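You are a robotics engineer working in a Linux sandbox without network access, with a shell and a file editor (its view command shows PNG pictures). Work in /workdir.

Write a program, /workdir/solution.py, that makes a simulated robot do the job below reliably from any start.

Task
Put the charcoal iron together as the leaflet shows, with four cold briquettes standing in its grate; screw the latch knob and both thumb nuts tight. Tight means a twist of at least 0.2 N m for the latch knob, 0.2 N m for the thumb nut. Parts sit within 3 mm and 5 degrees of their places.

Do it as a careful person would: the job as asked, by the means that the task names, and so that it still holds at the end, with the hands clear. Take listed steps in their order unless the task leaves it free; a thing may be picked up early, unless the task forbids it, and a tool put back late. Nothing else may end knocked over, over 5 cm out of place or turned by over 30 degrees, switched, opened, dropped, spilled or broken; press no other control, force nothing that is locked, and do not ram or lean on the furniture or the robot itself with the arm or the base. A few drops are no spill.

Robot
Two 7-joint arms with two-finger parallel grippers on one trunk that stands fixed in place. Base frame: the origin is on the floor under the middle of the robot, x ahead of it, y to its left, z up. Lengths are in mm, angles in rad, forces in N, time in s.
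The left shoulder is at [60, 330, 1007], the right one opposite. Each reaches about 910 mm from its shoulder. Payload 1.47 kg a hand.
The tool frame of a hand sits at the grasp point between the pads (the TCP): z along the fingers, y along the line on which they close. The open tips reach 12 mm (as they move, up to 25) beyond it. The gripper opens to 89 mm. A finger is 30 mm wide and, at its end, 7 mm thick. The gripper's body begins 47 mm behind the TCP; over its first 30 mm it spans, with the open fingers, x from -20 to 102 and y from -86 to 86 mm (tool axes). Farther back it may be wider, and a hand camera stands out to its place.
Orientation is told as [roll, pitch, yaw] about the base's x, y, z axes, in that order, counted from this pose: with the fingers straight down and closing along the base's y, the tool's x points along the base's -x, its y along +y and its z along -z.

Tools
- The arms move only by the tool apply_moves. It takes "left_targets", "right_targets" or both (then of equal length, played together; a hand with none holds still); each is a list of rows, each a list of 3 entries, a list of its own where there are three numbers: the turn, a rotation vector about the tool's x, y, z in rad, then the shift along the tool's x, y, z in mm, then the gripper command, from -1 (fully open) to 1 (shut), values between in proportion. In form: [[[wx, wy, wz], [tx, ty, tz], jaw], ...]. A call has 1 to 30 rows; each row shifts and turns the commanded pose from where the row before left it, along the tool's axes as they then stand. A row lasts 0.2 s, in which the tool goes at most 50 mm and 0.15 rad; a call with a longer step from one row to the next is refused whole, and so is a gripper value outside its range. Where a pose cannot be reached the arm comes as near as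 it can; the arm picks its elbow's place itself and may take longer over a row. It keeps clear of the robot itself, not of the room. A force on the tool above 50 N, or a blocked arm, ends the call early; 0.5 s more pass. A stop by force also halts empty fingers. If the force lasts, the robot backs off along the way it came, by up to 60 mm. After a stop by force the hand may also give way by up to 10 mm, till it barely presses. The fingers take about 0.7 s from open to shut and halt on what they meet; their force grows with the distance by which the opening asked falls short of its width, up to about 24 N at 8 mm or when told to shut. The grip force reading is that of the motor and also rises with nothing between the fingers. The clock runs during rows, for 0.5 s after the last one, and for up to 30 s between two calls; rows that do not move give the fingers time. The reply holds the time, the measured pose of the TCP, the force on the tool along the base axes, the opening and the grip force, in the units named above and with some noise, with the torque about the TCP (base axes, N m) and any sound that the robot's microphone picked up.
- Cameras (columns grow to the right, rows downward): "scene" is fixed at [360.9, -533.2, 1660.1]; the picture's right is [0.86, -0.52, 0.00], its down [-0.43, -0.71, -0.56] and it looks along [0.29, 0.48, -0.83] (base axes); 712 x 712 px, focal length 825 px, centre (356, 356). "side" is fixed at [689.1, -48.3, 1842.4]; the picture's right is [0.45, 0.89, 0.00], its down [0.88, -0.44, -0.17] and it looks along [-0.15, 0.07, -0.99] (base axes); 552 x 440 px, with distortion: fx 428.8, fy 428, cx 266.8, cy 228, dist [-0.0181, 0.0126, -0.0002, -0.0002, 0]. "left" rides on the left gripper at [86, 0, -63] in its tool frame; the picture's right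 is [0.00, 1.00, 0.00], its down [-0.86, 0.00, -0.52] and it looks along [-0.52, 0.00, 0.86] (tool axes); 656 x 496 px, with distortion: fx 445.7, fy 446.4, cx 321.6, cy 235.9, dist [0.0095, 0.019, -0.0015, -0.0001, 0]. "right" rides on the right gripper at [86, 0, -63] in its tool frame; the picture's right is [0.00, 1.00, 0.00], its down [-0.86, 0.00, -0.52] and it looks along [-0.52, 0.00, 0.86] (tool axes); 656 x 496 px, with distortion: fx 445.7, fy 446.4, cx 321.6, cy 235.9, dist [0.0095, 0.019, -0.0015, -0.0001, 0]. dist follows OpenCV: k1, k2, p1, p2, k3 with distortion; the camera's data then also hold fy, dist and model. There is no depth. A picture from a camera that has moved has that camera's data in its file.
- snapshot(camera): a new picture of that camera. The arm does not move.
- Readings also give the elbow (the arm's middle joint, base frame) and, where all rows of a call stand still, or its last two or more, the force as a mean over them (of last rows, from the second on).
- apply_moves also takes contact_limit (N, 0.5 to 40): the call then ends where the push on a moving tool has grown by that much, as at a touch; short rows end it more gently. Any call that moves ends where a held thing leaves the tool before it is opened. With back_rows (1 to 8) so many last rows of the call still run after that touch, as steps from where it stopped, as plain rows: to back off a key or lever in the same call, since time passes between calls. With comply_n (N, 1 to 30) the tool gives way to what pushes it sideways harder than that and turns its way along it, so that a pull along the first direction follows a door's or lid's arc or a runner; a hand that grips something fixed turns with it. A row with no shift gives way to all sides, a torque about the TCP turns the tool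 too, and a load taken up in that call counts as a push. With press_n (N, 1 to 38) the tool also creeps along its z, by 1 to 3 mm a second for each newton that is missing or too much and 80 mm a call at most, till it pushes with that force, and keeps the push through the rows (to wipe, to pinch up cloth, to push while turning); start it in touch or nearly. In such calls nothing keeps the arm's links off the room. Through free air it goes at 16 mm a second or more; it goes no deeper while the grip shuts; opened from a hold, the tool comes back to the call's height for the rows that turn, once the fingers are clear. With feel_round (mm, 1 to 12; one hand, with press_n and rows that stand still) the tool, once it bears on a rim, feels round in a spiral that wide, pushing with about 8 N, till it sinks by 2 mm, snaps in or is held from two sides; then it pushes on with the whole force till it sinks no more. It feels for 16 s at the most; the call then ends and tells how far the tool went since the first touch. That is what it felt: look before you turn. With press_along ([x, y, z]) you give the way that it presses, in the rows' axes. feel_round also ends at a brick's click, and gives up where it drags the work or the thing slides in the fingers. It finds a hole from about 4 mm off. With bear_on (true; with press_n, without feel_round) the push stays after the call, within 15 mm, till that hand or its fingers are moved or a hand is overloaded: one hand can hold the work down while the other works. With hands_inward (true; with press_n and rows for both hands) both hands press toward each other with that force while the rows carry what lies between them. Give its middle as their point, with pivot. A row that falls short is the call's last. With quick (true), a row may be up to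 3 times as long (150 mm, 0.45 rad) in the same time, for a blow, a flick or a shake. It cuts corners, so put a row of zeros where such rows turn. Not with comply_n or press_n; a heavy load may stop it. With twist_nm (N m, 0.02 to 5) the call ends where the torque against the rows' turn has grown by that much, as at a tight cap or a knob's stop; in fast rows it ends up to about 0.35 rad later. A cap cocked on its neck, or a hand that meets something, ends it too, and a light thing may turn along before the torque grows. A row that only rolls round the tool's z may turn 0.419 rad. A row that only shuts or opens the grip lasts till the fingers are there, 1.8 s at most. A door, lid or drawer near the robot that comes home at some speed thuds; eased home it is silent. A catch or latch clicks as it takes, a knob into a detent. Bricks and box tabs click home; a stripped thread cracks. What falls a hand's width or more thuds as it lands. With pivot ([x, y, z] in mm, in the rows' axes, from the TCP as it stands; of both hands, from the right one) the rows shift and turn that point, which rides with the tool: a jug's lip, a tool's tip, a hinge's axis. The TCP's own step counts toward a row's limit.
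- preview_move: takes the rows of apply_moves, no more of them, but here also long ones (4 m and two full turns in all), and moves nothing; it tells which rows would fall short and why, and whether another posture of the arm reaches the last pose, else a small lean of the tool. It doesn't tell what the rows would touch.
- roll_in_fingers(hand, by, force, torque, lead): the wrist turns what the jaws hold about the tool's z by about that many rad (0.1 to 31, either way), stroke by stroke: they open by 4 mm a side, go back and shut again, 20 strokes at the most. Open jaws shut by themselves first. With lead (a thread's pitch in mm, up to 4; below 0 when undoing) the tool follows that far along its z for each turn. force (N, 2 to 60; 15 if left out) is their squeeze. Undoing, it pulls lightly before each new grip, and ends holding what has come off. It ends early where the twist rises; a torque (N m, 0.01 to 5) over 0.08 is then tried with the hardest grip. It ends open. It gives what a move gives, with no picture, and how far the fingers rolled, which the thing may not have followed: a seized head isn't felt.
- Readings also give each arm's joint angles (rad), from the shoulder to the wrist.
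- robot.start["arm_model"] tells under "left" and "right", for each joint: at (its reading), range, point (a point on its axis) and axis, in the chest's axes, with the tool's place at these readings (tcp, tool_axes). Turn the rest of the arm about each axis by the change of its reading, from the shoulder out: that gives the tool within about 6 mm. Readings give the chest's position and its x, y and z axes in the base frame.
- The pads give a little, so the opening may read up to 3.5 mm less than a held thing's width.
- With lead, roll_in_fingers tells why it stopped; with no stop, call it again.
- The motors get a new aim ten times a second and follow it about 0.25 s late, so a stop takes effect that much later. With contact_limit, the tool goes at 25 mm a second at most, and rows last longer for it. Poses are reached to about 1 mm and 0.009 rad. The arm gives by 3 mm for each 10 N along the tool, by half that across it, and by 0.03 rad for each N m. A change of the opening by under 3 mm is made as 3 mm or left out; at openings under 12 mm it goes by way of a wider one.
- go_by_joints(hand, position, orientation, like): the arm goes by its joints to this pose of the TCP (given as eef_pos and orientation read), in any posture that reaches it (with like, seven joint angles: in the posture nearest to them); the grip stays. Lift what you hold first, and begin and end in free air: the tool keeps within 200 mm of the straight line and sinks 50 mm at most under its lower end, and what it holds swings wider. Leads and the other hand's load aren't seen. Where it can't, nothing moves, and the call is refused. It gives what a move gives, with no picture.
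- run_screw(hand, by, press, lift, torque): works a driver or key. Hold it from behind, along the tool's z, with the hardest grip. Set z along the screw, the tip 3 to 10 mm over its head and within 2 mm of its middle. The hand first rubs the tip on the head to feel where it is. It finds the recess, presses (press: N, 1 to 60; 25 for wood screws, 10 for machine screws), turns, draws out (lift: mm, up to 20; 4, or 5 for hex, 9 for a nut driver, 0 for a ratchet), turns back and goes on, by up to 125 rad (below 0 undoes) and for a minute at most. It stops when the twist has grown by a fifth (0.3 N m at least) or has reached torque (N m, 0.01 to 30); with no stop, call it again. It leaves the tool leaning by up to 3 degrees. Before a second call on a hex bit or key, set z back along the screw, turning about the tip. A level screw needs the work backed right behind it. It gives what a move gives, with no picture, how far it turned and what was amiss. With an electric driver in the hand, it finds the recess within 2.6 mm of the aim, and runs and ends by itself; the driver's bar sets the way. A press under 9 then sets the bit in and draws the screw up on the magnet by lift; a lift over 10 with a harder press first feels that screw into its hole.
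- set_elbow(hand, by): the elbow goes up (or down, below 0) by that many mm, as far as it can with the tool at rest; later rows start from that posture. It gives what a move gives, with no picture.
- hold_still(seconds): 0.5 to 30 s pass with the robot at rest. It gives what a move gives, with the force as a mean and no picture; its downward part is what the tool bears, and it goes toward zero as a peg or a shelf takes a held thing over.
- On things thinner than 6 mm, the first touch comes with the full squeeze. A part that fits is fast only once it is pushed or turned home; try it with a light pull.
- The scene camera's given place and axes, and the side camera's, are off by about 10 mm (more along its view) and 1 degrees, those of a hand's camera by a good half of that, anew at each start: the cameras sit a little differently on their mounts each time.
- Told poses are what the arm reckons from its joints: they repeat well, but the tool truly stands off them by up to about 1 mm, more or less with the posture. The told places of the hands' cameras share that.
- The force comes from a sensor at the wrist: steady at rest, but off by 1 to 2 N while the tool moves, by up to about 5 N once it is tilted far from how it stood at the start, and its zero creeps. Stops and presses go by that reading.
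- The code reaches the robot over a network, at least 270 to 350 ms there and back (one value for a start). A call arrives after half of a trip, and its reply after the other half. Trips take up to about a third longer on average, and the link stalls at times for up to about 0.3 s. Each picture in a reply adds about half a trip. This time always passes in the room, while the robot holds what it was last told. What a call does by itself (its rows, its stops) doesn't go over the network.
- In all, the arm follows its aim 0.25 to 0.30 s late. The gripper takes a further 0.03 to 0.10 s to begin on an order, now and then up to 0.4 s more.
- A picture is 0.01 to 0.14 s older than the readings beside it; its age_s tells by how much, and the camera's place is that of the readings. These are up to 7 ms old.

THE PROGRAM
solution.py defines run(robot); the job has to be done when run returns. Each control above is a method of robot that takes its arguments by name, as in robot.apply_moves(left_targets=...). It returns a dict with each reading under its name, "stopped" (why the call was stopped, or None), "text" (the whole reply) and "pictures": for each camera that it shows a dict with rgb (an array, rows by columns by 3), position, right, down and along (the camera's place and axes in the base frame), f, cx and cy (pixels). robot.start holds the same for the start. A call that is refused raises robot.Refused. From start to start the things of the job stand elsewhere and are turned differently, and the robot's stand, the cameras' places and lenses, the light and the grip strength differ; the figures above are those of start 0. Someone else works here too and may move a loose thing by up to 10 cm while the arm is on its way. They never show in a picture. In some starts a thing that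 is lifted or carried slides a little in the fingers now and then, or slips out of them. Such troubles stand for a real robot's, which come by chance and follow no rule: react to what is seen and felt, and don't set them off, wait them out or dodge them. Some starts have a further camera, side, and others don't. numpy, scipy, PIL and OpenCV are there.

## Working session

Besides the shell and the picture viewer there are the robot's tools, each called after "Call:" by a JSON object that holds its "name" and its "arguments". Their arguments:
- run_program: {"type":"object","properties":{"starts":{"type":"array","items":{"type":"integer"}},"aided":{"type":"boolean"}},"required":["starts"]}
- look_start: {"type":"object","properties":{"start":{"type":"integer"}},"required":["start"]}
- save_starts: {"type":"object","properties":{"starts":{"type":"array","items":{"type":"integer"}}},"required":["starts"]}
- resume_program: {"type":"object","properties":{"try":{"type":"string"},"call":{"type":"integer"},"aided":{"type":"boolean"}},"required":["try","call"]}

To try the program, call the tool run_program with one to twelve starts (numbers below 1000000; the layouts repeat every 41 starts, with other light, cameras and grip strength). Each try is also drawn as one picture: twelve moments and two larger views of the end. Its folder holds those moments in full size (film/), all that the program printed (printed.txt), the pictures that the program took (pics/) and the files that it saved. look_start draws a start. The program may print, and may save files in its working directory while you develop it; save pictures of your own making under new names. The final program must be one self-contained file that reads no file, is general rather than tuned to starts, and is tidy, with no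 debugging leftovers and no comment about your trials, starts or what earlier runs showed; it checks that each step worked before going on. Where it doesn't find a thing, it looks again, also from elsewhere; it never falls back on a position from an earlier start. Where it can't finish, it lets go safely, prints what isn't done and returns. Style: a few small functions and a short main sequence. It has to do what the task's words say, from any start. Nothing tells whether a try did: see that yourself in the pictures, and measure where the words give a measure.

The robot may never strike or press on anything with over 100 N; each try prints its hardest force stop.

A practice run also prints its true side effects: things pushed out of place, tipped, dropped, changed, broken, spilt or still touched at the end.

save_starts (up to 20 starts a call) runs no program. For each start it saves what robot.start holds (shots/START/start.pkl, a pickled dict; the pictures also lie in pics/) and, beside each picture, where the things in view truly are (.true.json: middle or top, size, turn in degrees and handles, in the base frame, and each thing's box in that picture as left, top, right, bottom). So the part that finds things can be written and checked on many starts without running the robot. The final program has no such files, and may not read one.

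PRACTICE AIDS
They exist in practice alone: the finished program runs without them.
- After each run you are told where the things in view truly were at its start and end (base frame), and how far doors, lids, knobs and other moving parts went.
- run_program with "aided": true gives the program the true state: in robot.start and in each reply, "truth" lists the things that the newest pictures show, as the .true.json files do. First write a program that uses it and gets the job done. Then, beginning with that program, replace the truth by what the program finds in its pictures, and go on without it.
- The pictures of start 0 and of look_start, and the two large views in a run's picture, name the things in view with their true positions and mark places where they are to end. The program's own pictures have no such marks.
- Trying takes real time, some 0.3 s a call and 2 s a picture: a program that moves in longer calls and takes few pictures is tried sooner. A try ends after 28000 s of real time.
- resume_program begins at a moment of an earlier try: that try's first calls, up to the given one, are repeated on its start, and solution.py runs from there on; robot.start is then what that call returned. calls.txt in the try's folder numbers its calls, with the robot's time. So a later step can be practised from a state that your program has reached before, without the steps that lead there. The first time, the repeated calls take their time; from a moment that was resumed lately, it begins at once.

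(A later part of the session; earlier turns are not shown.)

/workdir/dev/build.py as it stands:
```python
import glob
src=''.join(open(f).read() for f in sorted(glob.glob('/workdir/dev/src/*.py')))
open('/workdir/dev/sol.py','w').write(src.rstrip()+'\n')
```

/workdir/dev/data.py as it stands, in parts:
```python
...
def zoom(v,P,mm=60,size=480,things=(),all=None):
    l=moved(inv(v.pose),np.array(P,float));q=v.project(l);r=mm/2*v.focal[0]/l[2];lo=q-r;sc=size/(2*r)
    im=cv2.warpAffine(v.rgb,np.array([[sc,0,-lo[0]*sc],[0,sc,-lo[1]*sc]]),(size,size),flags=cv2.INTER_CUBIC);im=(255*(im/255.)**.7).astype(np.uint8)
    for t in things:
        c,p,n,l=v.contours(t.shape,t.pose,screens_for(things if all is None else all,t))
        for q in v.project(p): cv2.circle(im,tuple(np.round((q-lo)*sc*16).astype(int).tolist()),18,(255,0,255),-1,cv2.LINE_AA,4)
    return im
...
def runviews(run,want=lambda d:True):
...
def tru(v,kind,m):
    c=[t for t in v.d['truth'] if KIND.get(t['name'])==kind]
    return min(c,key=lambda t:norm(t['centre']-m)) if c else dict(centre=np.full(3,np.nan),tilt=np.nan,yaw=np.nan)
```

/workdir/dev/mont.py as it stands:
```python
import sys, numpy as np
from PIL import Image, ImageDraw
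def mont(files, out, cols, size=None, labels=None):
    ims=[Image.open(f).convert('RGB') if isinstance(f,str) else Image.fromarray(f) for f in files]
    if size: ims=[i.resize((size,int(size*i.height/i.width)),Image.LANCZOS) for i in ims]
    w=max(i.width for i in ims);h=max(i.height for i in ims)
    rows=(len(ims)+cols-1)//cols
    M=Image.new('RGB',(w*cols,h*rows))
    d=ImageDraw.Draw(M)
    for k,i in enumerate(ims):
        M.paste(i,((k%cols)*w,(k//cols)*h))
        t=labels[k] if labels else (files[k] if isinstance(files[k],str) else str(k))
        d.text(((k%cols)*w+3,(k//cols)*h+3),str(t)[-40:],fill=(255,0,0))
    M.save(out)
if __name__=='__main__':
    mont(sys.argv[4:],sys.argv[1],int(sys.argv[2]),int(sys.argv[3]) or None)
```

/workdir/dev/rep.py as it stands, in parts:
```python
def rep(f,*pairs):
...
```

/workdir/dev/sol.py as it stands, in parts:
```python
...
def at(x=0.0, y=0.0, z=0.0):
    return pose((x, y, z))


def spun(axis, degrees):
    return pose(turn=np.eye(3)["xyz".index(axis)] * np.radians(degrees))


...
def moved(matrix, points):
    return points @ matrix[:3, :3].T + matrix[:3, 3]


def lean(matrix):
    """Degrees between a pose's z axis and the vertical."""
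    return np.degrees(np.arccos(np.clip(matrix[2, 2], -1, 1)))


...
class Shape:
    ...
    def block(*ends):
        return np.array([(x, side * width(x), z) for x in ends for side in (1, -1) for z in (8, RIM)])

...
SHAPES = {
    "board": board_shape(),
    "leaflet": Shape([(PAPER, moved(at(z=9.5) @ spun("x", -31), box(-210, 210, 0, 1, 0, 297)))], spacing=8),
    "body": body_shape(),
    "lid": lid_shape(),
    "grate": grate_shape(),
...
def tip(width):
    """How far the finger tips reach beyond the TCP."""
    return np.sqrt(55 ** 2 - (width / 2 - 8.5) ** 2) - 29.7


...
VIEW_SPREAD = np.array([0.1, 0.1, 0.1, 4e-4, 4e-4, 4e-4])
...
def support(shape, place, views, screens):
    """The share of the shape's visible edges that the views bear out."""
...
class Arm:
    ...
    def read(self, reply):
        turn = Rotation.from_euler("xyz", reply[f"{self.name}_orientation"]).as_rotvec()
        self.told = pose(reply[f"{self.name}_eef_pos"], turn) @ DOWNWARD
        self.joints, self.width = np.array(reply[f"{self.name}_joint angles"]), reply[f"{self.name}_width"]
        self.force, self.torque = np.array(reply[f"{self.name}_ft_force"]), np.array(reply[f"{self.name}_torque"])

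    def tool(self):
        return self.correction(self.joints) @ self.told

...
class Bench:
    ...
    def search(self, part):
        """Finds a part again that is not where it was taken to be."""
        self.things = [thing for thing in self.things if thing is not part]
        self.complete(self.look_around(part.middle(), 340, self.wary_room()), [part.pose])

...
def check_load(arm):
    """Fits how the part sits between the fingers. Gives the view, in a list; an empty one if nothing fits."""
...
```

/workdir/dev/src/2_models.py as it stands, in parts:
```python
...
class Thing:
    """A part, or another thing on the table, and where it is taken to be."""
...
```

```bash
cd /workdir; dev/lg 020_start13 630 700 | cut -c1-200
```

```text
[630 1202s] = refit nut q0.78 moved [ 1.4 -0.7 -0.2] est[515.5 -4. 921.9] lean0.1 err[-0.5 -1. -0.1] tilt0
[631 1206s] . r 11 cl6 p [515.1 -3.8 940.2] w 38.2 F [ 0.9 0. -0.6] Tz -0.01 
[632 1210s] . r 12 p [515.5 -3.8 940.6] w 26.6 F [ 0.6 0.2 -0.5] Tz 0.01 
[633 1215s] . r 22 {'twist_nm': 0.16} p [515.6 -4. 940.2] w 26.6 F [ 0.5 0. -0.9] Tz -0.01 
[634 1219s] . r 12 p [515.2 -3.7 940.6] w 27.7 F [ 1.3 0.6 -0.7] Tz 0.02 
[635 1225s] . r 22 {'twist_nm': 0.16} p [515.6 -3.9 940. ] w 27.7 F [ 1. 0.5 -0.7] Tz -0.03 
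[636 1230s] . r 12 p [515. -3.6 942.2] w 28.1 F [ 0.3 -0.4 1.3] Tz 0.02 
[637 1235s] . r 22 {'twist_nm': 0.16} p [515.5 -3.7 941.4] w 28.1 F [ 0.3 -0.8 7. ] Tz 0.02 
[638 1239s] . r 12 p [515.1 -3.2 935.2] w 26.6 F [ 2.7 1.9 -0.7] Tz 0.01 
[639 1245s] . r 22 {'twist_nm': 0.16} p [515.5 -4. 934.5] w 26.6 F [ 5.8 4.1 -7.1] Tz 0.03 
[640 1249s] . r 12 p [515.1 -3.5 944.7] w 28.1 F [ 3.2 1.7 -0.6] Tz 0.0 
[641 1254s] . r 22 {'twist_nm': 0.16} p [515.4 -3.8 943.8] w 28.1 F [ 0.1 -1.3 8. ] Tz 0.02 
[642 1259s] . r 12 p [515. -3.3 933.2] w 27.7 F [ 3.1 1.8 -0.4] Tz 0.0 
[643 1264s] . r 22 {'twist_nm': 0.16} p [515.3 -4.1 932.6] w 27.7 F [ 7.6 3.2 -9.3] Tz 0.02 
[644 1269s] . r 12 p [514.6 -3.1 947.3] w 27.4 F [1.5 1.6 0.6] Tz -0.02 
[644 1269s] > greatest_twist 
[645 1270s] . r 1 p [514.6 -3.1 947.3] w 27.4 F [0.8 0.8 1.8] Tz 0.02 
[646 1271s] . r 1 p [514.6 -3.1 947.3] w 27.4 F [0.9 0.9 2. ] Tz 0.02 
[647 1272s] . r 1 p [514.6 -3.1 947.3] w 27.4 F [1.2 1.1 0. ] Tz 0.01 
[648 1273s] . r 1 p [514.6 -3.1 947.3] w 27.4 F [ 1. 0.6 -0.3] Tz 0.02 
[649 1274s] . r 1 p [514.7 -3. 947.3] w 27.4 F [ 0.7 0.5 -0.3] Tz 0.02 
[650 1275s] . r 1 p [514.7 -3. 947.3] w 27.4 F [ 0.7 0.2 -0.6] Tz 0.02 
[651 1276s] . r 1 p [514.7 -3. 947.3] w 27.4 F [ 0.6 0.1 -0.8] Tz 0.02 
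[652 1277s] . r 1 p [514.7 -3. 947.3] w 27.4 F [ 0.4 -0.1 -0.9] Tz 0.02 
[653 1278s] . r 1 p [514.7 -3. 947.3] w 27.4 F [ 0.7 0. -0.7] Tz 0.02 
[654 1280s] . r 1 p [514.7 -3. 947.3] w 27.4 F [ 3.2 1.2 -0.7] Tz 0.02 
[655 1281s] . r 1 p [514.7 -3. 947.2] w 27.4 F [ 3.5 1.7 -0.5] Tz 0.02 
[656 1282s] . r 1 p [514.7 -3. 947.2] w 27.4 F [ 3.8 1.6 -0.5] Tz 0.02 
[657 1283s] . r 1 p [514.8 -3. 947.2] w 27.4 F [ 1.3 0. -0.6] Tz 0.02 
[658 1284s] . r 1 p [514.7 -3. 947.2] w 27.4 F [ 3. 1.1 -0.7] Tz 0.01 
[658 1284s] < greatest_twist 0.04
[659 1288s] . r 19 {'twist_nm': 0.16} p [515.6 -4.4 946.6] w 27.4 F [-3. -3. 10.8] Tz 0.02 
[660 1293s] . r 12 p [515.1 -4.1 932.4] w 27.7 F [-1.9 -1.5 -0.1] Tz -0.01 
[660 1293s] > greatest_twist 
[661 1294s] . r 1 p [515.1 -4.1 932.4] w 27.7 F [-2.9 -1.9 0.1] Tz 0.02 
[662 1295s] . r 1 p [515.1 -4.1 932.4] w 27.7 F [-2.8 -2.2 -0.2] Tz 0.03 
[663 1296s] . r 1 p [515.1 -4.1 932.4] w 27.7 F [-2.7 -2.2 -0.3] Tz 0.02 
[664 1298s] . r 1 p [515.2 -4.1 932.4] w 27.7 F [-3. -2.2 -0.2] Tz 0.02 
[665 1299s] . r 1 p [515.2 -4.1 932.4] w 27.7 F [-2.8 -2.1 -0.2] Tz 0.02 
[666 1300s] . r 1 p [515.2 -4.1 932.4] w 27.7 F [-3. -2.2 0.1] Tz 0.01 
[667 1301s] . r 1 p [515.2 -4.1 932.4] w 27.7 F [-2.9 -2.3 -0.1] Tz 0.01 
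[668 1302s] . r 1 p [515.2 -4.1 932.4] w 27.7 F [-2.9 -2.3 0. ] Tz 0.02 
[669 1303s] . r 1 p [515.2 -4.1 932.3] w 27.7 F [-2.9 -2. 0.1] Tz 0.03 
[670 1304s] . r 1 p [515.3 -4. 932.3] w 27.7 F [-2.9 -2.1 -0.1] Tz 0.02 
[671 1305s] . r 1 p [515.2 -4.1 932.3] w 27.7 F [ 0. -0.1 -0.8] Tz 0.01 
[672 1306s] . r 1 p [515.3 -4. 932.3] w 27.7 F [-2.3 -1.3 -0.2] Tz 0.02 
[673 1307s] . r 1 p [515.2 -4.1 932.3] w 27.7 F [ 0.1 0. -0.8] Tz 0.02 
[674 1308s] . r 1 p [515.2 -4.1 932.3] w 27.7 F [-0.3 -0.1 -1. ] Tz 0.02 
[674 1308s] < greatest_twist 0.04
[675 1314s] . r 19 {'twist_nm': 0.16} p [515.2 -3.8 932.3] w 27.7 F [ -1.1 0. -11.8] Tz -0.01 
[676 1319s] . r 12 p [515.5 -3.9 944.9] w 27.7 F [-1.7 -1.6 0. ] Tz -0.02 
[676 1319s] > greatest_twist 
[677 1320s] . r 1 p [515.6 -3.9 944.9] w 27.7 F [-2.3 -1.7 -0.1] Tz 0.02 
[678 1321s] . r 1 p [515.6 -3.9 944.9] w 27.7 F [-2.2 -1.4 -0.2] Tz 0.01 
[679 1322s] . r 1 p [515.6 -3.9 944.9] w 27.7 F [-2.1 -1.8 -0.1] Tz 0.01 
[680 1323s] . r 1 p [515.5 -3.9 944.9] w 27.7 F [-1.7 -1.5 -0.3] Tz 0.01 
[681 1324s] . r 1 p [515.6 -3.9 944.9] w 27.7 F [-2.1 -1.8 -0.2] Tz 0.01 
[682 1325s] . r 1 p [515.6 -3.9 944.9] w 27.7 F [-2.2 -2.2 -0.4] Tz 0.01 
[683 1326s] . r 1 p [515.6 -3.8 944.9] w 27.7 F [-2.3 -1.9 -0.3] Tz 0.01 
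[684 1327s] . r 1 p [515.7 -3.8 944.9] w 27.7 F [-2.5 -1.8 -0.2] Tz 0.02 
[685 1328s] . r 1 p [515.7 -3.8 944.9] w 27.7 F [-2.6 -1.7 -0.3] Tz 0.01 
[686 1329s] . r 1 p [515.6 -3.8 944.9] w 27.7 F [-2.3 -1.2 0. ] Tz 0.01 
[687 1330s] . r 1 p [515.7 -3.9 944.9] w 27.7 F [-2.5 -1.6 -0.1] Tz 0.02 
[688 1332s] . r 1 p [515.7 -4. 944.9] w 27.7 F [-2.5 -1.7 -0.2] Tz 0.02 
[689 1333s] . r 1 p [515.7 -4. 944.9] w 27.7 F [-2.1 -1.2 -0.5] Tz 0.01 
[690 1334s] . r 1 p [515.7 -4. 944.9] w 27.7 F [ 0. 0.1 -0.6] Tz 0.02 
[690 1334s] < greatest_twist 0.04
[691 1338s] . r 19 {'twist_nm': 0.16} p [515.5 -3.6 944.5] w 27.7 F [-3.5 -2.4 7. ] Tz 0.02 
[692 1343s] . r 12 p [515.5 -3.9 934.6] w 27.4 F [ 0.1 0.1 -0.9] Tz -0.01 
[692 1343s] > greatest_twist 
[693 1344s] . r 1 p [515.5 -3.9 934.5] w 27.4 F [-0.2 0.1 -0.6] Tz 0.02 
[694 1345s] . r 1 p [515.5 -3.9 934.6] w 27.4 F [ 0.6 0.4 -0.9] Tz 0.02 
[695 1346s] . r 1 p [515.5 -3.9 934.5] w 27.4 F [ 0.7 0.1 -1. ] Tz 0.01 
[696 1347s] . r 1 p [515.5 -3.9 934.5] w 27.4 F [ 0.7 0.2 -0.8] Tz 0.01 
[697 1348s] . r 1 p [515.5 -3.9 934.5] w 27.4 F [ 0.4 0.4 -0.8] Tz 0.01 
[698 1349s] . r 1 p [515.5 -3.9 934.5] w 27.4 F [ 0.8 0.3 -1. ] Tz 0.0 
[699 1350s] . r 1 p [515.5 -3.9 934.5] w 27.4 F [ 0.7 0.3 -0.7] Tz 0.02 
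[700 1352s] . r 1 p [515.5 -3.9 934.5] w 27.4 F [ 0.4 0.1 -0.6] Tz 0.01 
```

```bash
cd /workdir; for r in 020_start0 020_start5 020_start13; do echo == $r; python3 - <<EOF
import re
L=open('/workdir/runs/$r/log.txt').read().split('\n')
cur=None
for i,l in enumerate(L):
    if '==== STEP' in l and ('knob' in l or 'nut' in l): print(l)
    if 'twist_nm' in l and 'STOP' in l: print('  stop',l[:170])
    if '> greatest_twist' in l:
        cur=[re.search(r'Tz (\S+)',L[i-1]).group(1),'|']
    elif '< greatest_twist' in l:
        if float(l.split()[-1])>0.06: print('   ',l.split()[0],' '.join(cur))
        cur=None
    elif cur is not None: cur.append(re.search(r'Tz (\S+)',l).group(1))
EOF
done
```

```text
== 020_start0
[355 601s] ==== STEP 6 knob real 952
  stop [434 826s]  . apply r 14 {'twist_nm': 0.16} p [614.6 -87.  875.3] w 27.2 F [-0.8 -0.6  0.6] Tz -0.21 STOP stopped in row 13 (right hand): the torque grew by the amount as
    [441 0.09 | 0.28 0.3 0.32 0.34 0.38 0.42
[612 1137s] ==== STEP 11 nut real 2015
  stop [673 1324s]  . apply l 22 {'twist_nm': 0.16} p [615.4  96.2 939.5] w 27.2 F [0.2 0.1 0.1] Tz -0.06 STOP stopped in row 18 (left hand): the torque grew by the amount asked
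    [688 0.07 | 0.2 0.19 0.15 0.16 0.09 0.17 0.22 0.21 0.24 0.26 0.29 0.23 0.27 0.34
[698 1358s] ==== STEP 12 nut real 2687
  stop [758 1538s]  . apply r 22 {'twist_nm': 0.16} p [615.8 -31.8 941.3] w 27.5 F [-0.3  0.3  0.9] Tz -0.08 STOP stopped in row 18 (right hand): the torque grew by the amount a
    [770 0.0 | 0.06 0.03 0.12 0.19 0.21 0.21 0.22 0.25 0.27 0.29 0.33
== 020_start5
[264 467s] ==== STEP 6 knob real 812
  stop [354 710s]  . apply r 14 {'twist_nm': 0.16} p [ 563.8 -137.6  876.5] w 27.2 F [ 0.8  0.4 -0.1] Tz -0.18 STOP stopped in row 11 (right hand): the torque grew by the amount
    [365 -0.07 | 0.15 0.19 0.17 0.11 0.04 0.09 0.14 0.16 0.17 0.24
[499 973s] ==== STEP 11 nut real 1988
  stop [558 1164s]  . apply l 22 {'twist_nm': 0.16} p [564.6  47.1 942.2] w 27.2 F [0.6 0.3 0.7] Tz -0.11 STOP stopped in row 17 (left hand): the torque grew by the amount asked
    [573 0.01 | 0.01 0.05 0.11 0.14 0.18 0.18 0.21 0.19 0.24 0.23 0.23 0.3 0.27 0.32
[583 1199s] ==== STEP 12 nut real 2731
  stop [645 1386s]  . apply l 22 {'twist_nm': 0.16} p [564.1 -82.9 937.6] w 27.2 F [0.3 0.7 0.5] Tz -0.15 STOP stopped in row 18 (left hand): the torque grew by the amount asked
    [660 0.03 | 0.15 0.11 0.1 0.02 0.03 0.11 0.17 0.23 0.24 0.26 0.29 0.27 0.3 0.34
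== 020_start13
[298 527s] ==== STEP 6 knob real 894
  stop [421 828s]  . apply r 14 {'twist_nm': 0.16} p [ 514.6 -187.5  873.9] w 27.4 F [ 0.6  0.4 -0.7] Tz -0.13 STOP stopped in row 11 (right hand): the torque grew by the amount
    [423 -0.1 | 0.24
[595 1139s] ==== STEP 11 nut real 2060
  stop [713 1391s]  . apply r 22 {'twist_nm': 0.16} p [514.9  -3.7 941.7] w 27.4 F [ 0.6  1.8 -0.5] Tz -0.17 STOP stopped in row 18 (right hand): the torque grew by the amount a
    [728 0.01 | 0.1 0.05 0.08 0.12 0.16 0.18 0.22 0.18 0.26 0.2 0.24 0.29 0.3 0.34
[738 1425s] ==== STEP 12 nut real 3032
  stop [799 1625s]  . apply l 22 {'twist_nm': 0.16} p [ 515.9 -133.8  936.7] w 27.7 F [-2.  -0.9  0.1] Tz -0.09 STOP stopped in row 18 (left hand): the torque grew by the amount
    [814 0.06 | 0.13 0.17 0.21 0.19 0.21 0.21 0.17 0.16 0.13 0.14 0.05 0.08 0.16 0.23
  stop [815 1645s]  . apply l 19 {'twist_nm': 0.16} p [ 515.8 -133.2  938.9] w 27.4 F [-0.2 -0.7  0.4] Tz -0.24 STOP stopped in row 3 (left hand): the torque grew by the amount 
    [818 -0.01 | 0.29 0.34
```

```bash
cd /workdir; ls runs/020_start5; cat runs/020_start5/printed.txt | head -20; ls runs/020_start5/pics | head -5;  ls runs/020_start5/pics | wc -l; df -h /workdir | tail -1; cat dev/data.py dev/h4.py dev/h1.py
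```

```text
calls.txt
film
film.png
log.txt
pics
printed.txt
solution.py
state0.pkl
state1.pkl
state10.pkl
state11.pkl
state12.pkl
state2.pkl
state3.pkl
state4.pkl
state5.pkl
state6.pkl
state7.pkl
state8.pkl
state9.pkl
views.pkl
The iron is put together.
calls 671 robot 1425s real 3426s
000_left.json
000_left.png
000_right.json
000_right.png
000_scene.json
208
/dev/vda        252G  2.6G   79G   4% /
"offline survey data"
import pickle,cv2,sys,glob,numpy as np
sys.path.insert(0,'/workdir/dev')
from sol import *
class R:
    class Refused(Exception): pass
SETS={int(f.split('start')[1].split('/')[0]):f for f in sorted(glob.glob('/workdir/runs/01[78]_start*/survey.pkl'))}
KIND={'fire grate':'grate','charcoal briquette':'briquette','iron lid':'lid','heat shield':'shield','handle pillar':'pillar','wooden handle':'handle','latch knob':'knob','thumb nut':'nut','charcoal iron':'body','iron parts board':'board','iron leaflet':'leaflet'}
def load(s):
    d=pickle.load(open(SETS[s],'rb'));r=R();r.start=d['start']
    arms={n:Arm(r,n) for n in('left','right')};views=[]
    for p in d['pics']:
        a=arms[p['name']];a.joints,a.width=p['joints'],p['width'];pic=dict(p['pic']);pic['rgb']=cv2.imdecode(pic['rgb'],1)
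        v=View(a,pic);v.rgb=cv2.undistort(pic['rgb'],np.c_[np.r_[np.diag(v.focal),[[0,0]]],[*v.centre,1]],np.array(pic['dist'],float));v.truth=p['truth'];views.append(v)
    T=[]
    for tr in [v.truth for v in views[::-1]]+[d['start']['truth']]:
        for t in (tr if isinstance(tr,list) else tr['things']):
            if t['name'] in KIND and not any(o['name']==t['name'] and norm(np.subtract(o['centre'],t['centre']))<15 for o in T): T.append(t)
    for t in T: t['kind']=KIND[t['name']]
    return arms,views,T
def draw(v,things,scale=1,img=None,col=(255,0,255)):
    im=cv2.resize(v.rgb if img is None else img,None,fx=scale,fy=scale,interpolation=cv2.INTER_CUBIC)
    for t in things:
        c,p,n,l=v.contours(t.shape,t.pose,[])
        for q in v.project(p): cv2.circle(im,tuple(np.round(((q+.5)*scale-.5)*16).astype(int).tolist()),int(8*max(1,scale/2)),col,-1,cv2.LINE_AA,4)
    return im
def true_pose(t):
    k=t['kind'];sh=SHAPES[k];c=np.array(t['centre'],float)
    if k=='board': return at(*c)@spun('z',t['yaw'])
    if k=='grate': return at(*c)@spun('z',t['yaw'])@at(0,0,-23)
    return at(*c)@spun('z',t['yaw'])@spun('x',t['tilt'])@at(*-sh.middle)
def big(T): return [Thing(t['kind'],true_pose(t)) for t in T if t['kind'] in('board','body','lid','grate','shield','handle')]
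np.set_printoptions(precision=2,suppress=True,linewidth=200)
def loadcal(s):
    arms,views,T=load(s);c,th=pickle.load(open(f'/tmp/cal{s}.pkl','rb'))
    for a,x in zip(arms.values(),c): a.calibration=x
    for v in views: v.update()
    return arms,views,T,[Thing(*x) for x in th]
def crop(v,t,size=480,margin=12,others=()):
    px=v.project(moved(inv(v.pose)@t.pose,t.shape.corners));lo=px.min(0)-margin;hi=px.max(0)+margin
    sc=size/(hi-lo).max();M=np.array([[sc,0,-lo[0]*sc],[0,sc,-lo[1]*sc]])
    im=cv2.warpAffine(v.rgb,M,(size,size),flags=cv2.INTER_CUBIC);im=(255*(im/255.)**.7).astype(np.uint8)
    c,p,n,l=v.contours(t.shape,t.pose,screens_for(others,t))
    for q in v.project(p): cv2.circle(im,tuple(np.round((q-lo)*sc*16).astype(int).tolist()),14,(255,0,255),-1,cv2.LINE_AA,4)
    return im
def best_views(t,views,th,n):
    return sorted(views,key=lambda v:-v.contours(t.shape,t.pose,screens_for(th,t))[3].sum())[:n]
def zoom(v,P,mm=60,size=480,things=(),all=None):
    l=moved(inv(v.pose),np.array(P,float));q=v.project(l);r=mm/2*v.focal[0]/l[2];lo=q-r;sc=size/(2*r)
    im=cv2.warpAffine(v.rgb,np.array([[sc,0,-lo[0]*sc],[0,sc,-lo[1]*sc]]),(size,size),flags=cv2.INTER_CUBIC);im=(255*(im/255.)**.7).astype(np.uint8)
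    for t in things:
        c,p,n,l=v.contours(t.shape,t.pose,screens_for(things if all is None else all,t))
        for q in v.project(p): cv2.circle(im,tuple(np.round((q-lo)*sc*16).astype(int).tolist()),18,(255,0,255),-1,cv2.LINE_AA,4)
    return im
def loadall(s):
    arms,views,T=load(s);c,th=pickle.load(open(f'/tmp/all{s}.pkl','rb'))
    for a,x in zip(arms.values(),c): a.calibration=x
    for v in views: v.update()
    return arms,views,T,[Thing(*x) for x in th]
def runviews(run,want=lambda d:True):
    "views of a wrapped run, each with .d (its record), .things, .held"
    D=pickle.load(open(f'/workdir/runs/{run}/views.pkl','rb'));r=R();r.start=D['start']
    files=sorted(f for f in glob.glob(f'/workdir/runs/{run}/pics/*.png') if not f.split('/')[-1].startswith('000'))
    files=files[len(files)-len(D['views']):]
    for k,(d,f) in enumerate(zip(D['views'],files)):
        if not want(d): continue
        a=Arm(r,d['name']);a.joints,a.width,a.calibration,a.cast=d['joints'],d['width'],d['cal'],d['cast']
        pic=dict(d['pic'],rgb=cv2.imread(f)[...,::-1].copy());v=View(a,pic);v.d=d;v.k=k
        v.rgb=cv2.undistort(pic['rgb'],np.c_[np.r_[np.diag(v.focal),[[0,0]]],[*v.centre,1]],np.array(pic['dist'],float))
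        v.things=[Thing(*x) for x in d['things']];yield v
def tru(v,kind,m):
    c=[t for t in v.d['truth'] if KIND.get(t['name'])==kind]
    return min(c,key=lambda t:norm(t['centre']-m)) if c else dict(centre=np.full(3,np.nan),tilt=np.nan,yaw=np.nan)
"true slides of held things"
from data import *
n=0
for run in sys.argv[1:]:
  D=pickle.load(open(f'/workdir/runs/{run}/views.pkl','rb'));r=R();r.start=D['start'];prev=None
  for d in D['views']:
    a=Arm(r,d['name']);a.calibration=d['cal'];p=d['pic']
    tool=a.correction(d['joints'])@frame([p['right'],p['down'],p['along']],p['position'])@inv(CAMERA)
    if not d['load']: prev=None;continue
    kind,g=d['load'];pl=tool@inv(g);m=moved(pl,SHAPES[kind].middle);c=[t for t in d['truth'] if KIND.get(t['name'])==kind]
    if not c: continue
    t=min(c,key=lambda t:norm(t['centre']-m));loc=moved(inv(tool),np.array(t['centre'],float))
    ref=prev if prev is not None else moved(inv(g),SHAPES[kind].middle);n+=1
    dl=min(abs(t['tilt']-lean(pl)),abs(180-t['tilt']-lean(pl)))
    if norm(loc-ref)>2.6 or dl>3.5: print(run,d['n'],kind,'first' if prev is None else 'later','tool',loc-ref,'world',tool[:3,:3]@(loc-ref),'tilt',t['tilt'],round(lean(pl)),'down',-tool[2,:3])
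    prev=loc
print(n)
from data import *
from mont import mont
ims=[];lab=[]
for run in sys.argv[1:]:
  for v in runviews(run,lambda d:d['load']):
    kind,grasp=v.d['load'];sh=SHAPES[kind];place=v.tool@inv(grasp);out=[]
    for sp in ([2,.4,1,.7,4,1],[1,.4,.7,.5,1,.7],[.7,.3,.5,.3,.3,.5]):
        sp=np.r_[sp[:3],np.radians(sp[3:])]
        g=fit(sh,place,[v],[],(24,16,10,6,4,3),sp,v.tool);m=moved(g,sh.middle);t=tru(v,kind,m)
        out.append(f"q{support(sh,g,[v],[]):.2f} lean{lean(g):5.1f} {m-t['centre']}")
    print(v.d['n'],kind[:5],t['tilt'],' | '.join(out))
    if kind=='briquette' and len(ims)<12: ims.append(zoom(v,m,70,400,[Thing(kind,g)]));lab.append(v.d['n'])
mont(ims,'/tmp/a.png',6,300,lab)
```

```bash
cd /workdir; sed -n 100,112p runs/020_start5/calls.txt | cut -c1-260; dev/lg 020_start5 85 135 170
```

```text
100 184.7 s go_by_joints
101 187.2 s go_by_joints
102 188.6 s go_by_joints
103 190.0 s hold_still
104 190.4 s snapshot
105 192.2 s apply_moves
106 194.3 s apply_moves
107 200.0 s apply_moves
108 202.3 s apply_moves
109 204.2 s apply_moves
110 206.3 s apply_moves
111 208.0 s go_by_joints
112 209.4 s hold_still
[88 137s] = candidates body [(0.63, '[564.9 -46.8 794.7]', 0)]
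[88 137s] = candidates lid [(0.62, '[ 485.4 -345.2 801.2]', 0)]
[88 137s] = candidates grate [(0.51, '[612.8 434. 770.1]', 7)]
[88 137s] = candidates shield [(0.89, '[ 605.4 -339.1 763.3]', 0)]
[88 137s] = candidates handle [(0.82, '[ 698.6 -314. 763.4]', 0)]
[88 137s] = candidates briquette [(0.7, '[481. 126.8 772.4]', 0), (0.66, '[581. 321.5 772.7]', 0), (0.65, '[366.7 167.4 760.4]', 0), (0.63, '[665.9 168.7 772.7]', 0)]
[88 137s] = candidates knob [(0.7, '[377.4 -50.9 754.2]', 90)]
[88 137s] = candidates pillar [(0.65, '[584.9 252.4 775.2]', 0), (0.59, '[437.8 134.4 774.9]', 0)]
[88 137s] = candidates nut [(0.78, '[458.9 -10.4 759.3]', 0), (0.71, '[ 672.2 -104.4 759.6]', 0)]
[88 137s] ==== STEP 0 grate real 248
[88 137s] > pick grate left cost1.8 at[613.4 433.8 770.6] lean7 grasp[-2.2 0. 48.2] tilt-0
[89 165s] . l 2 p [ 624.5 128.2 1078.5] w 22.1 F [1.4 0.4 1.3] Tz -0.09 
[92 170s] = refit grate q0.60 moved [ 0.2 -0.1 0.3] est[613.6 433.7 770.9] lean6.5 err[0.6 0.7 1.9] tilt7 dyaw0.4
[93 172s] . l 1 p [615.4 437.1 835.2] w 22.1 F [-0.2 0.4 0.3] Tz 0.01 
[94 175s] . l 9 cl6 p [615.9 437.2 795.2] w 22.1 F [-0.5 0.7 0.4] Tz 0.01 
[95 177s] . l 2 p [615.8 437.1 795.2] w 12.0 F [-0.2 0.4 0.8] Tz 0.07 
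[96 179s] . l 5 p [615.8 437. 845. ] w 12.0 F [-0.6 0.4 -5.2] Tz 0.01 
[96 179s] > check_load 
[98 180s] < check_load slid[-0.1 -0.1 -0.6 0.1 0.3 0.1] q0.56 est[613.9 434.2 820.6] lean6.4 err[0.9 0.2 1.6] tilt6 dyaw0.4
[98 180s] > insert 
[98 180s] > carry 
[102 189s] > check_load 
[104 190s] < check_load slid[ 0.4 -0.2 -0.1 -0.1 -0.2 -0. ] q0.62 est[565.4 -30.1 874. ] lean0.1 err[0.4 0.9 2. ] tilt0 dyaw-0.2
[104 190s] = refit body q0.00 moved [0. 0. 0.] est[565. -47.3 795.1] lean0.1 err[0. 0.7 1.1] tilt0 dyaw0.0
[104 190s] > lower 
[105 192s] . l 2 p [564.6 -26.3 873.6] w 12.0 F [-0.2 0.4 -4.8] Tz 0.01 
[106 194s] . l 6 cl4 p [565.5 -26.1 859. ] w 12.0 F [ 0. 0.4 -4.8] Tz 0.0 
[107 200s] . l 24 {'press_n': 6, 'comply_n': 2} p [565.5 -26.3 813.3] w 12.0 F [ 2.3 -0.5 1.6] Tz 0.01 
[107 200s] < lower True off[0.5 0.6 0.2]
[107 200s] > release 
[108 202s] . l 2 p [564.7 -26. 813.4] w 19.6 F [0. 0.4 0.2] Tz 0.0 
[109 204s] . l 5 p [565.7 -26. 861.1] w 19.6 F [-0.1 0.5 0.2] Tz -0.01 
[109 204s] > sits 
[110 206s] . l 2 p [565.7 -26.1 860.9] w 88.5 F [0. 0.4 0.3] Tz 0.0 
[117 216s] = refit body q0.67 moved [ 0.2 0.2 -0.3] est[565.3 -47.1 794.8] lean0.5 err[0.3 0.9 0.8] tilt0 dyaw0.0
[117 216s] = refit grate q0.60 moved [-0.2 1.1 1.1] est[565.1 -28.7 789.7] lean0.4 err[0.1 0.3 2.7] tilt0 dyaw-0.2
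[117 216s] < sits True
[117 216s] ==== STEP 1 briquette real 363
[117 216s] > pick briquette left cost0.7 at[481. 126.8 772.4] lean0 grasp[ 7. 0. 39.] tilt-0
[118 220s] . l 2 p [586.6 -42.3 968.3] w 38.9 F [0.4 0.5 0.3] Tz -0.02 
[123 226s] = refit briquette q0.63 moved [-0.5 -0.6 -0.2] est[480.5 126.2 772.3] lean0.0 err[-0.5 0.2 0.3] tilt0
[124 227s] . l 1 p [474.9 130.2 831.9] w 38.9 F [-0.1 0.5 0.2] Tz 0.0 
[125 230s] . l 9 cl6 p [474.7 130. 791.5] w 38.9 F [-0.1 0.3 0.1] Tz 0.01 
[126 232s] . l 2 p [474.6 130. 791.4] w 27.7 F [-0.1 0.5 0.1] Tz 0.01 
[127 234s] . l 5 p [474.4 130.2 841.3] w 27.7 F [-0.2 0.4 0. ] Tz 0.01 
[127 234s] > check_load 
[129 235s] < check_load slid[ 0.4 -0.3 -0.4 -0.2 0.2 0. ] q0.59 est[480.3 126.4 822.1] lean0.1 err[-0.7 0.4 0.1] tilt0
[129 235s] > insert 
[129 235s] > carry 
[133 243s] > check_load 
[135 245s] < check_load slid[-0.2 0. 0.2 0. 0. 0. ] q0.50 est[565. 45.5 868.1] lean0.2 err[ 0. -0.5 0.1] tilt0
[135 245s] = refit grate q0.64 moved [0.3 0.5 0.3] est[564.8 -28.5 789. ] lean0.1 err[-0.2 0.5 2. ] tilt0 dyaw-0.2
[135 245s] > lower 
```

```bash
cd /workdir; cat dev/rep.py; cd dev; python3 h4.py 019_start2 019_start5 020_start0 020_start5 020_start7 020_start13; grep -h -e SETBACK -e ELSEWHERE /workdir/runs/0{19,20}_start*/log.txt | cut -c1-150 | awk '{$1="";$2=""; print}' | sort | uniq -c | sort -rn | head -30
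```

```text
def rep(f,*pairs):
    f='/workdir/dev/src/'+[x for x in sorted(__import__('os').listdir('/workdir/dev/src')) if x.startswith(str(f))][0]
    s=open(f).read()
    for a,b in zip(pairs[::2],pairs[1::2]):
        assert s.count(a)==1,(s.count(a),a)
        s=s.replace(a,b)
    open(f,'w').write(s)
    exec(open('/workdir/dev/build.py').read())
019_start2 104 grate later tool [0.2  0.07 6.93] world [ 0.07  0.15 -6.93] tilt 1 0 down [0.01 0.   1.  ]
020_start13 359 knob later tool [ 0.55 -0.61  0.3 ] world [0.37 0.73 0.29] tilt 4 0 down [-0.83  0.01  0.56]
020_start13 748 nut first tool [ 0.01 -0.42  0.66] world [ 0.    0.41 -0.66] tilt 48 52 down [ 0.01 -0.01  1.  ]
020_start13 754 nut later tool [0.19 0.72 0.5 ] world [-0.08  0.88 -0.16] tilt 4 0 down [-0.79  0.01  0.61]
131
     15   ! SETBACK set_down the left arm was refused a move: it found no way there; nothing moved
     15   ! SETBACK carry the left arm was refused a move: it found no way there; nothing moved
     14   ! SETBACK recover the left arm was refused a move: it found no way there; nothing moved
     10   ! SETBACK screw the knob is not between the fingers
     10   ! SETBACK regrip the knob is not between the fingers
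      3   ! SETBACK pick the briquette has moved
      2   ! SETBACK insert the left arm has no free way
      2   ! SETBACK insert the briquette cannot be set down as it is held
      2   ! SETBACK carry the left arm has no free way
      2   ! SETBACK carry the briquette cannot be set down as it is held
      1   ? ELSEWHERE knob [399.0, -261.0, 765.0] 77 -84.0 162
      1   ? ELSEWHERE briquette [835.0, 246.0, 754.0] 90 -70.0 75
      1   ! SETBACK search not found: knob
      1   ! SETBACK recover not found: knob
      1   ! SETBACK pick the knob slipped out
      1   ! SETBACK pick the briquette slipped out
```

```bash
cd /workdir/dev; cat mont.py; cat > h5.py <<'EOF'
"collect held views with a true pose estimate"
from data import *
out=[]
for run in '019_start2 019_start5 020_start0 020_start5 020_start7 020_start13'.split():
  last=None
  for v in runviews(run,lambda d:d['load']):
    kind,grasp=v.d['load'];sh=SHAPES[kind];place=v.tool@inv(grasp);m=moved(place,sh.middle);t=tru(v,kind,m)
    v.run=run;v.true=t;v.kind=kind;v.grasp=grasp;v.arm.robot=None
    out.append(v)
print(len(out))
import copy
pickle.dump([(v.run,v.k) for v in out],open('/tmp/held.pkl','wb'))
from mont import mont
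ims=[];lab=[]
for v in out:
    if v.kind in('knob','nut') and len(ims)<24:
        place=v.tool@inv(v.grasp);m=moved(place,SHAPES[v.kind].middle)
        ims.append(zoom(v,np.array(v.true['centre'],float),75,400,[Thing(v.kind,at(*(v.true['centre']-m))@place)]));lab.append(f"{v.run[4:]} {v.d['n']}")
mont(ims,'/tmp/a.png',6,300,lab)
EOF
python3 h5.py
```

```text
import sys, numpy as np
from PIL import Image, ImageDraw
def mont(files, out, cols, size=None, labels=None):
    ims=[Image.open(f).convert('RGB') if isinstance(f,str) else Image.fromarray(f) for f in files]
    if size: ims=[i.resize((size,int(size*i.height/i.width)),Image.LANCZOS) for i in ims]
    w=max(i.width for i in ims);h=max(i.height for i in ims)
    rows=(len(ims)+cols-1)//cols
    M=Image.new('RGB',(w*cols,h*rows))
    d=ImageDraw.Draw(M)
    for k,i in enumerate(ims):
        M.paste(i,((k%cols)*w,(k//cols)*h))
        t=labels[k] if labels else (files[k] if isinstance(files[k],str) else str(k))
        d.text(((k%cols)*w+3,(k//cols)*h+3),str(t)[-40:],fill=(255,0,0))
    M.save(out)
if __name__=='__main__':
    mont(sys.argv[4:],sys.argv[1],int(sys.argv[2]),int(sys.argv[3]) or None)
131
```

View /tmp/a.png

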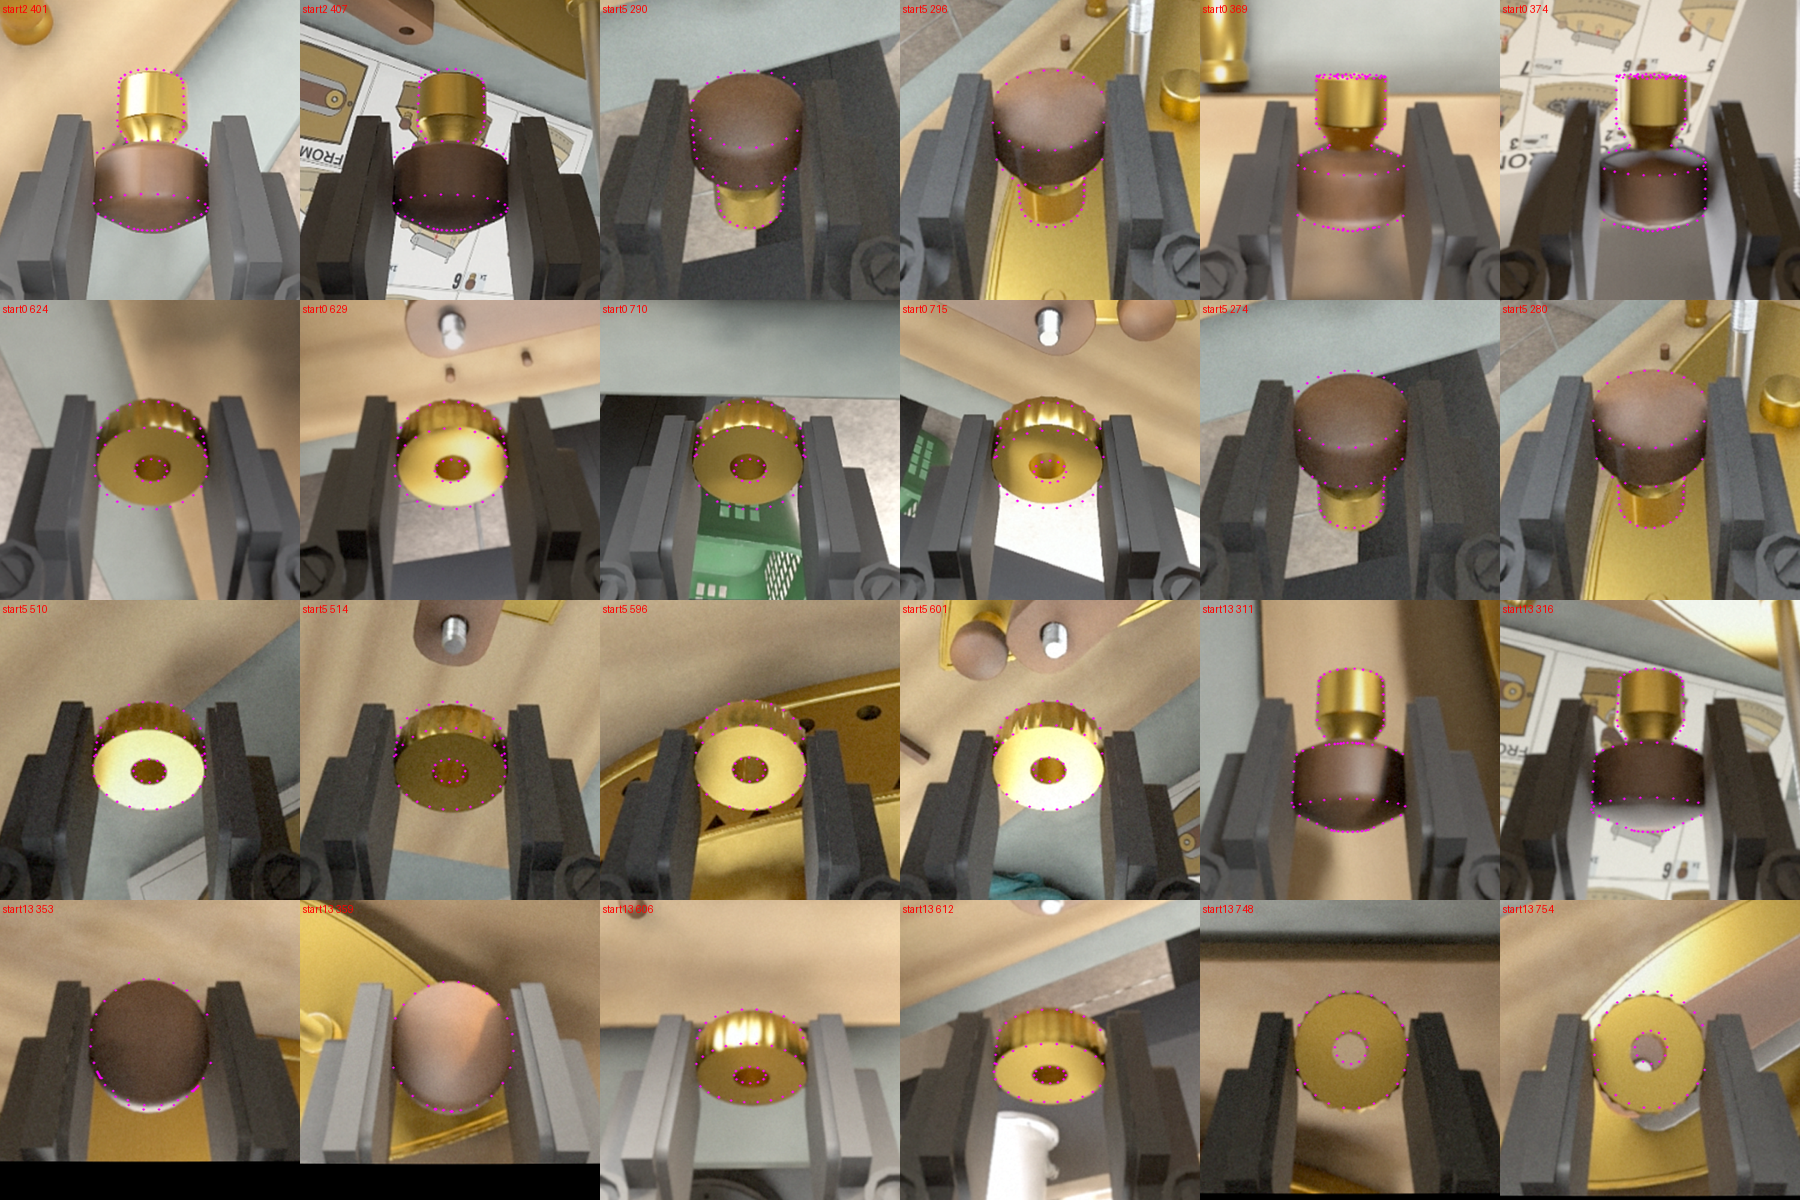

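```bash
cd /workdir/dev; cp sol.py sol_020.py 2>/dev/null; cat > /tmp/e.py <<'EOF'
from rep import rep
rep(3,'''        trust = inv(np.eye(6) + matrix * VIEW_SPREAD ** 2)
''','''        nearer = SIZE_SPREAD * np.r_[moved(inv(self.pose) @ place, shape.middle), 0, 0, 0]
        trust = inv(np.eye(6) + matrix @ (np.diag(VIEW_SPREAD ** 2) + np.outer(nearer, nearer)))
''','''VIEW_SPREAD = np.array([0.1, 0.1, 0.1, 4e-4, 4e-4, 4e-4])
''','''VIEW_SPREAD = np.array([0.1, 0.1, 0.1, 4e-4, 4e-4, 4e-4])
SIZE_SPREAD = 0.012
''','''    return np.block([[turn, np.cross(matrix[:3, 3], turn.T).T], [np.zeros((3, 3)), turn]])


''','''    return np.block([[turn, np.cross(matrix[:3, 3], turn.T).T], [np.zeros((3, 3)), turn]])

''')
EOF
PYTHONPATH=/workdir/dev python3 /tmp/e.py; cat o1.py; cat > h6.py <<'EOF'
"check_load offline: true grasp (from truth) perturbed by known slides"
from data import *
import sol
rng=np.random.default_rng(int(sys.argv[2]) if len(sys.argv)>2 else 0)
mode=sys.argv[1]
res=[]
for run in '019_start2 019_start5 020_start0 020_start5 020_start7 020_start13'.split():
  first=None;pn=None
  for v in runviews(run):
    if not v.d['load']: first=None;continue
    kind,grasp=v.d['load'];sh=SHAPES[kind];a=v.arm
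    if first is None: first=(grasp,v.tool);cur=grasp
    elif v.d['n']>400 and run=='020_start7': continue
    place=v.tool@inv(cur);t=tru(v,kind,moved(place,sh.middle));off=np.array([0,0,1.15 if kind=='grate' else 0])
    true=t['centre']+off
    a.load=Thing(kind,place);a.snap=lambda:v;a.origin=first[1]@inv(first[0]);a.grasp=cur;a.taken=first[1]
    if mode!='none':
        place=at(*(true-moved(place,sh.middle)))@place if norm(true-moved(place,sh.middle))>3 else place
        s=rng.uniform(3,10)
        if mode=='now': d=np.array([0,0,-1.])
        if mode=='pick': d=v.tool[:3,:3]@-first[1][2,:3]
        if mode=='side': d=v.tool[:3,0]*rng.choice([-1,1]);s=rng.uniform(3,6)
        if mode=='turn':
            pinch=v.tool@at(z=tip(a.width)-5);s=rng.uniform(4,14)*rng.choice([-1,1]);wrong=pinch@spun('y',s)@inv(pinch)@place
        else: wrong=at(*-s*d)@place
        a.grasp=inv(wrong)@v.tool
    ok=sol.check_load(a);p=v.tool@inv(a.grasp);e=moved(p,sh.middle)-true
    dl=min(abs(t['tilt']-lean(p)),abs(180-t['tilt']-lean(p)))
    if mode=='none': cur=a.grasp
    res.append((norm(e[:2]),abs(e[2]),dl,not ok))
    if norm(e[:2])>1.8 or abs(e[2])>2.5 or dl>3 or not ok: print(run,v.d['n'],kind,'ok' if ok else 'NOFIT',e,f'dl{dl:.1f}',f'q{support(sh,p,[v],[]):.2f}', '' if mode=='none' else f's{s:.1f}')
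res=np.array(res);print(mode,len(res),'rms',np.sqrt((res**2).mean(0)),'median',np.median(res,0))
EOF
python3 h6.py none
```

```text
"offline: survey on saved views"
import sys,time
from data import *
for s in map(int,sys.argv[1:]):
    arms,views,T=load(s);t0=time.time()
    b=Bench.__new__(Bench);b.arms=list(arms.values());b.active=b.arms[0];b.things=[];b.table=TABLE
    over=[v for k,v in enumerate(views) if k==0 or v.arm is not views[k-1].arm];it=iter(over)
    b.look=lambda *a:[next(it)];b.tour=lambda *a:[v for v in views if v not in over] if not a else print('  TOUR') or [];b.look_around=lambda p,*a:print('  around',p,b.missing()) or []
    import sol;c0=sol.candidates;Q=[]
    def cand(kind,n,*a):
        r=c0(kind,n+1,*a);Q.append(kind[:2]+':'+','.join(f'{q:.2f}' for q,_ in r));return r[:n]
    sol.candidates=cand
    try: b.survey()
    except Setback as e: print(e)
    sol.candidates=c0
    out=[]
    for t in b.things:
        if t.kind in('board','leaflet'): continue
        m=t.middle();o=min([x for x in T if x['kind']==t.kind],key=lambda x:norm(x['centre']-m));d=norm(o['centre']-m)
        if d>2.5 or abs(lean(t.pose)-o['tilt'])>4: out.append(f"{t.kind} {d:.1f} {lean(t.pose):.0f}~{o['tilt']}")
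    print(s,round(time.time()-t0),' '.join(Q),out,flush=True)
    pickle.dump(([a.calibration for a in b.arms],[(t.kind,t.pose) for t in b.things]),open(f'/tmp/all{s}.pkl','wb'))
019_start2 250 briquette ok [-1.24 -0.42  1.29] dl3.6 q0.56 
019_start2 369 lid ok [1.88 0.22 0.34] dl0.4 q0.59 
019_start2 374 lid ok [2.18 0.21 0.57] dl0.5 q0.50 
019_start5 265 lid ok [-1.51  1.32  0.99] dl0.1 q0.44 
019_start5 296 knob ok [-1.25  2.45 -1.34] dl3.1 q0.58 
020_start0 132 briquette ok [-0.17  2.92  0.99] dl7.4 q0.57 
020_start0 137 briquette ok [0.15 2.38 1.5 ] dl6.8 q0.44 
020_start0 374 knob ok [3.06 2.58 0.3 ] dl3.6 q0.45 
020_start5 417 pillar ok [-1.7   1.05  2.36] dl1.1 q0.70 
020_start13 316 knob ok [ 7.54  4.28 -3.85] dl4.0 q0.46 
020_start13 353 knob ok [ 2.13  0.77 -1.75] dl4.1 q0.70 
020_start13 359 knob ok [0.17 0.04 0.22] dl3.1 q0.68 
020_start13 748 nut ok [1.75 0.04 0.68] dl8.4 q0.65 
020_start13 754 nut ok [-0.34 -0.68  2.19] dl9.0 q0.69 
none 131 rms [1.27 0.91 1.73 0.  ] median [0.7  0.6  0.39 0.  ]
```

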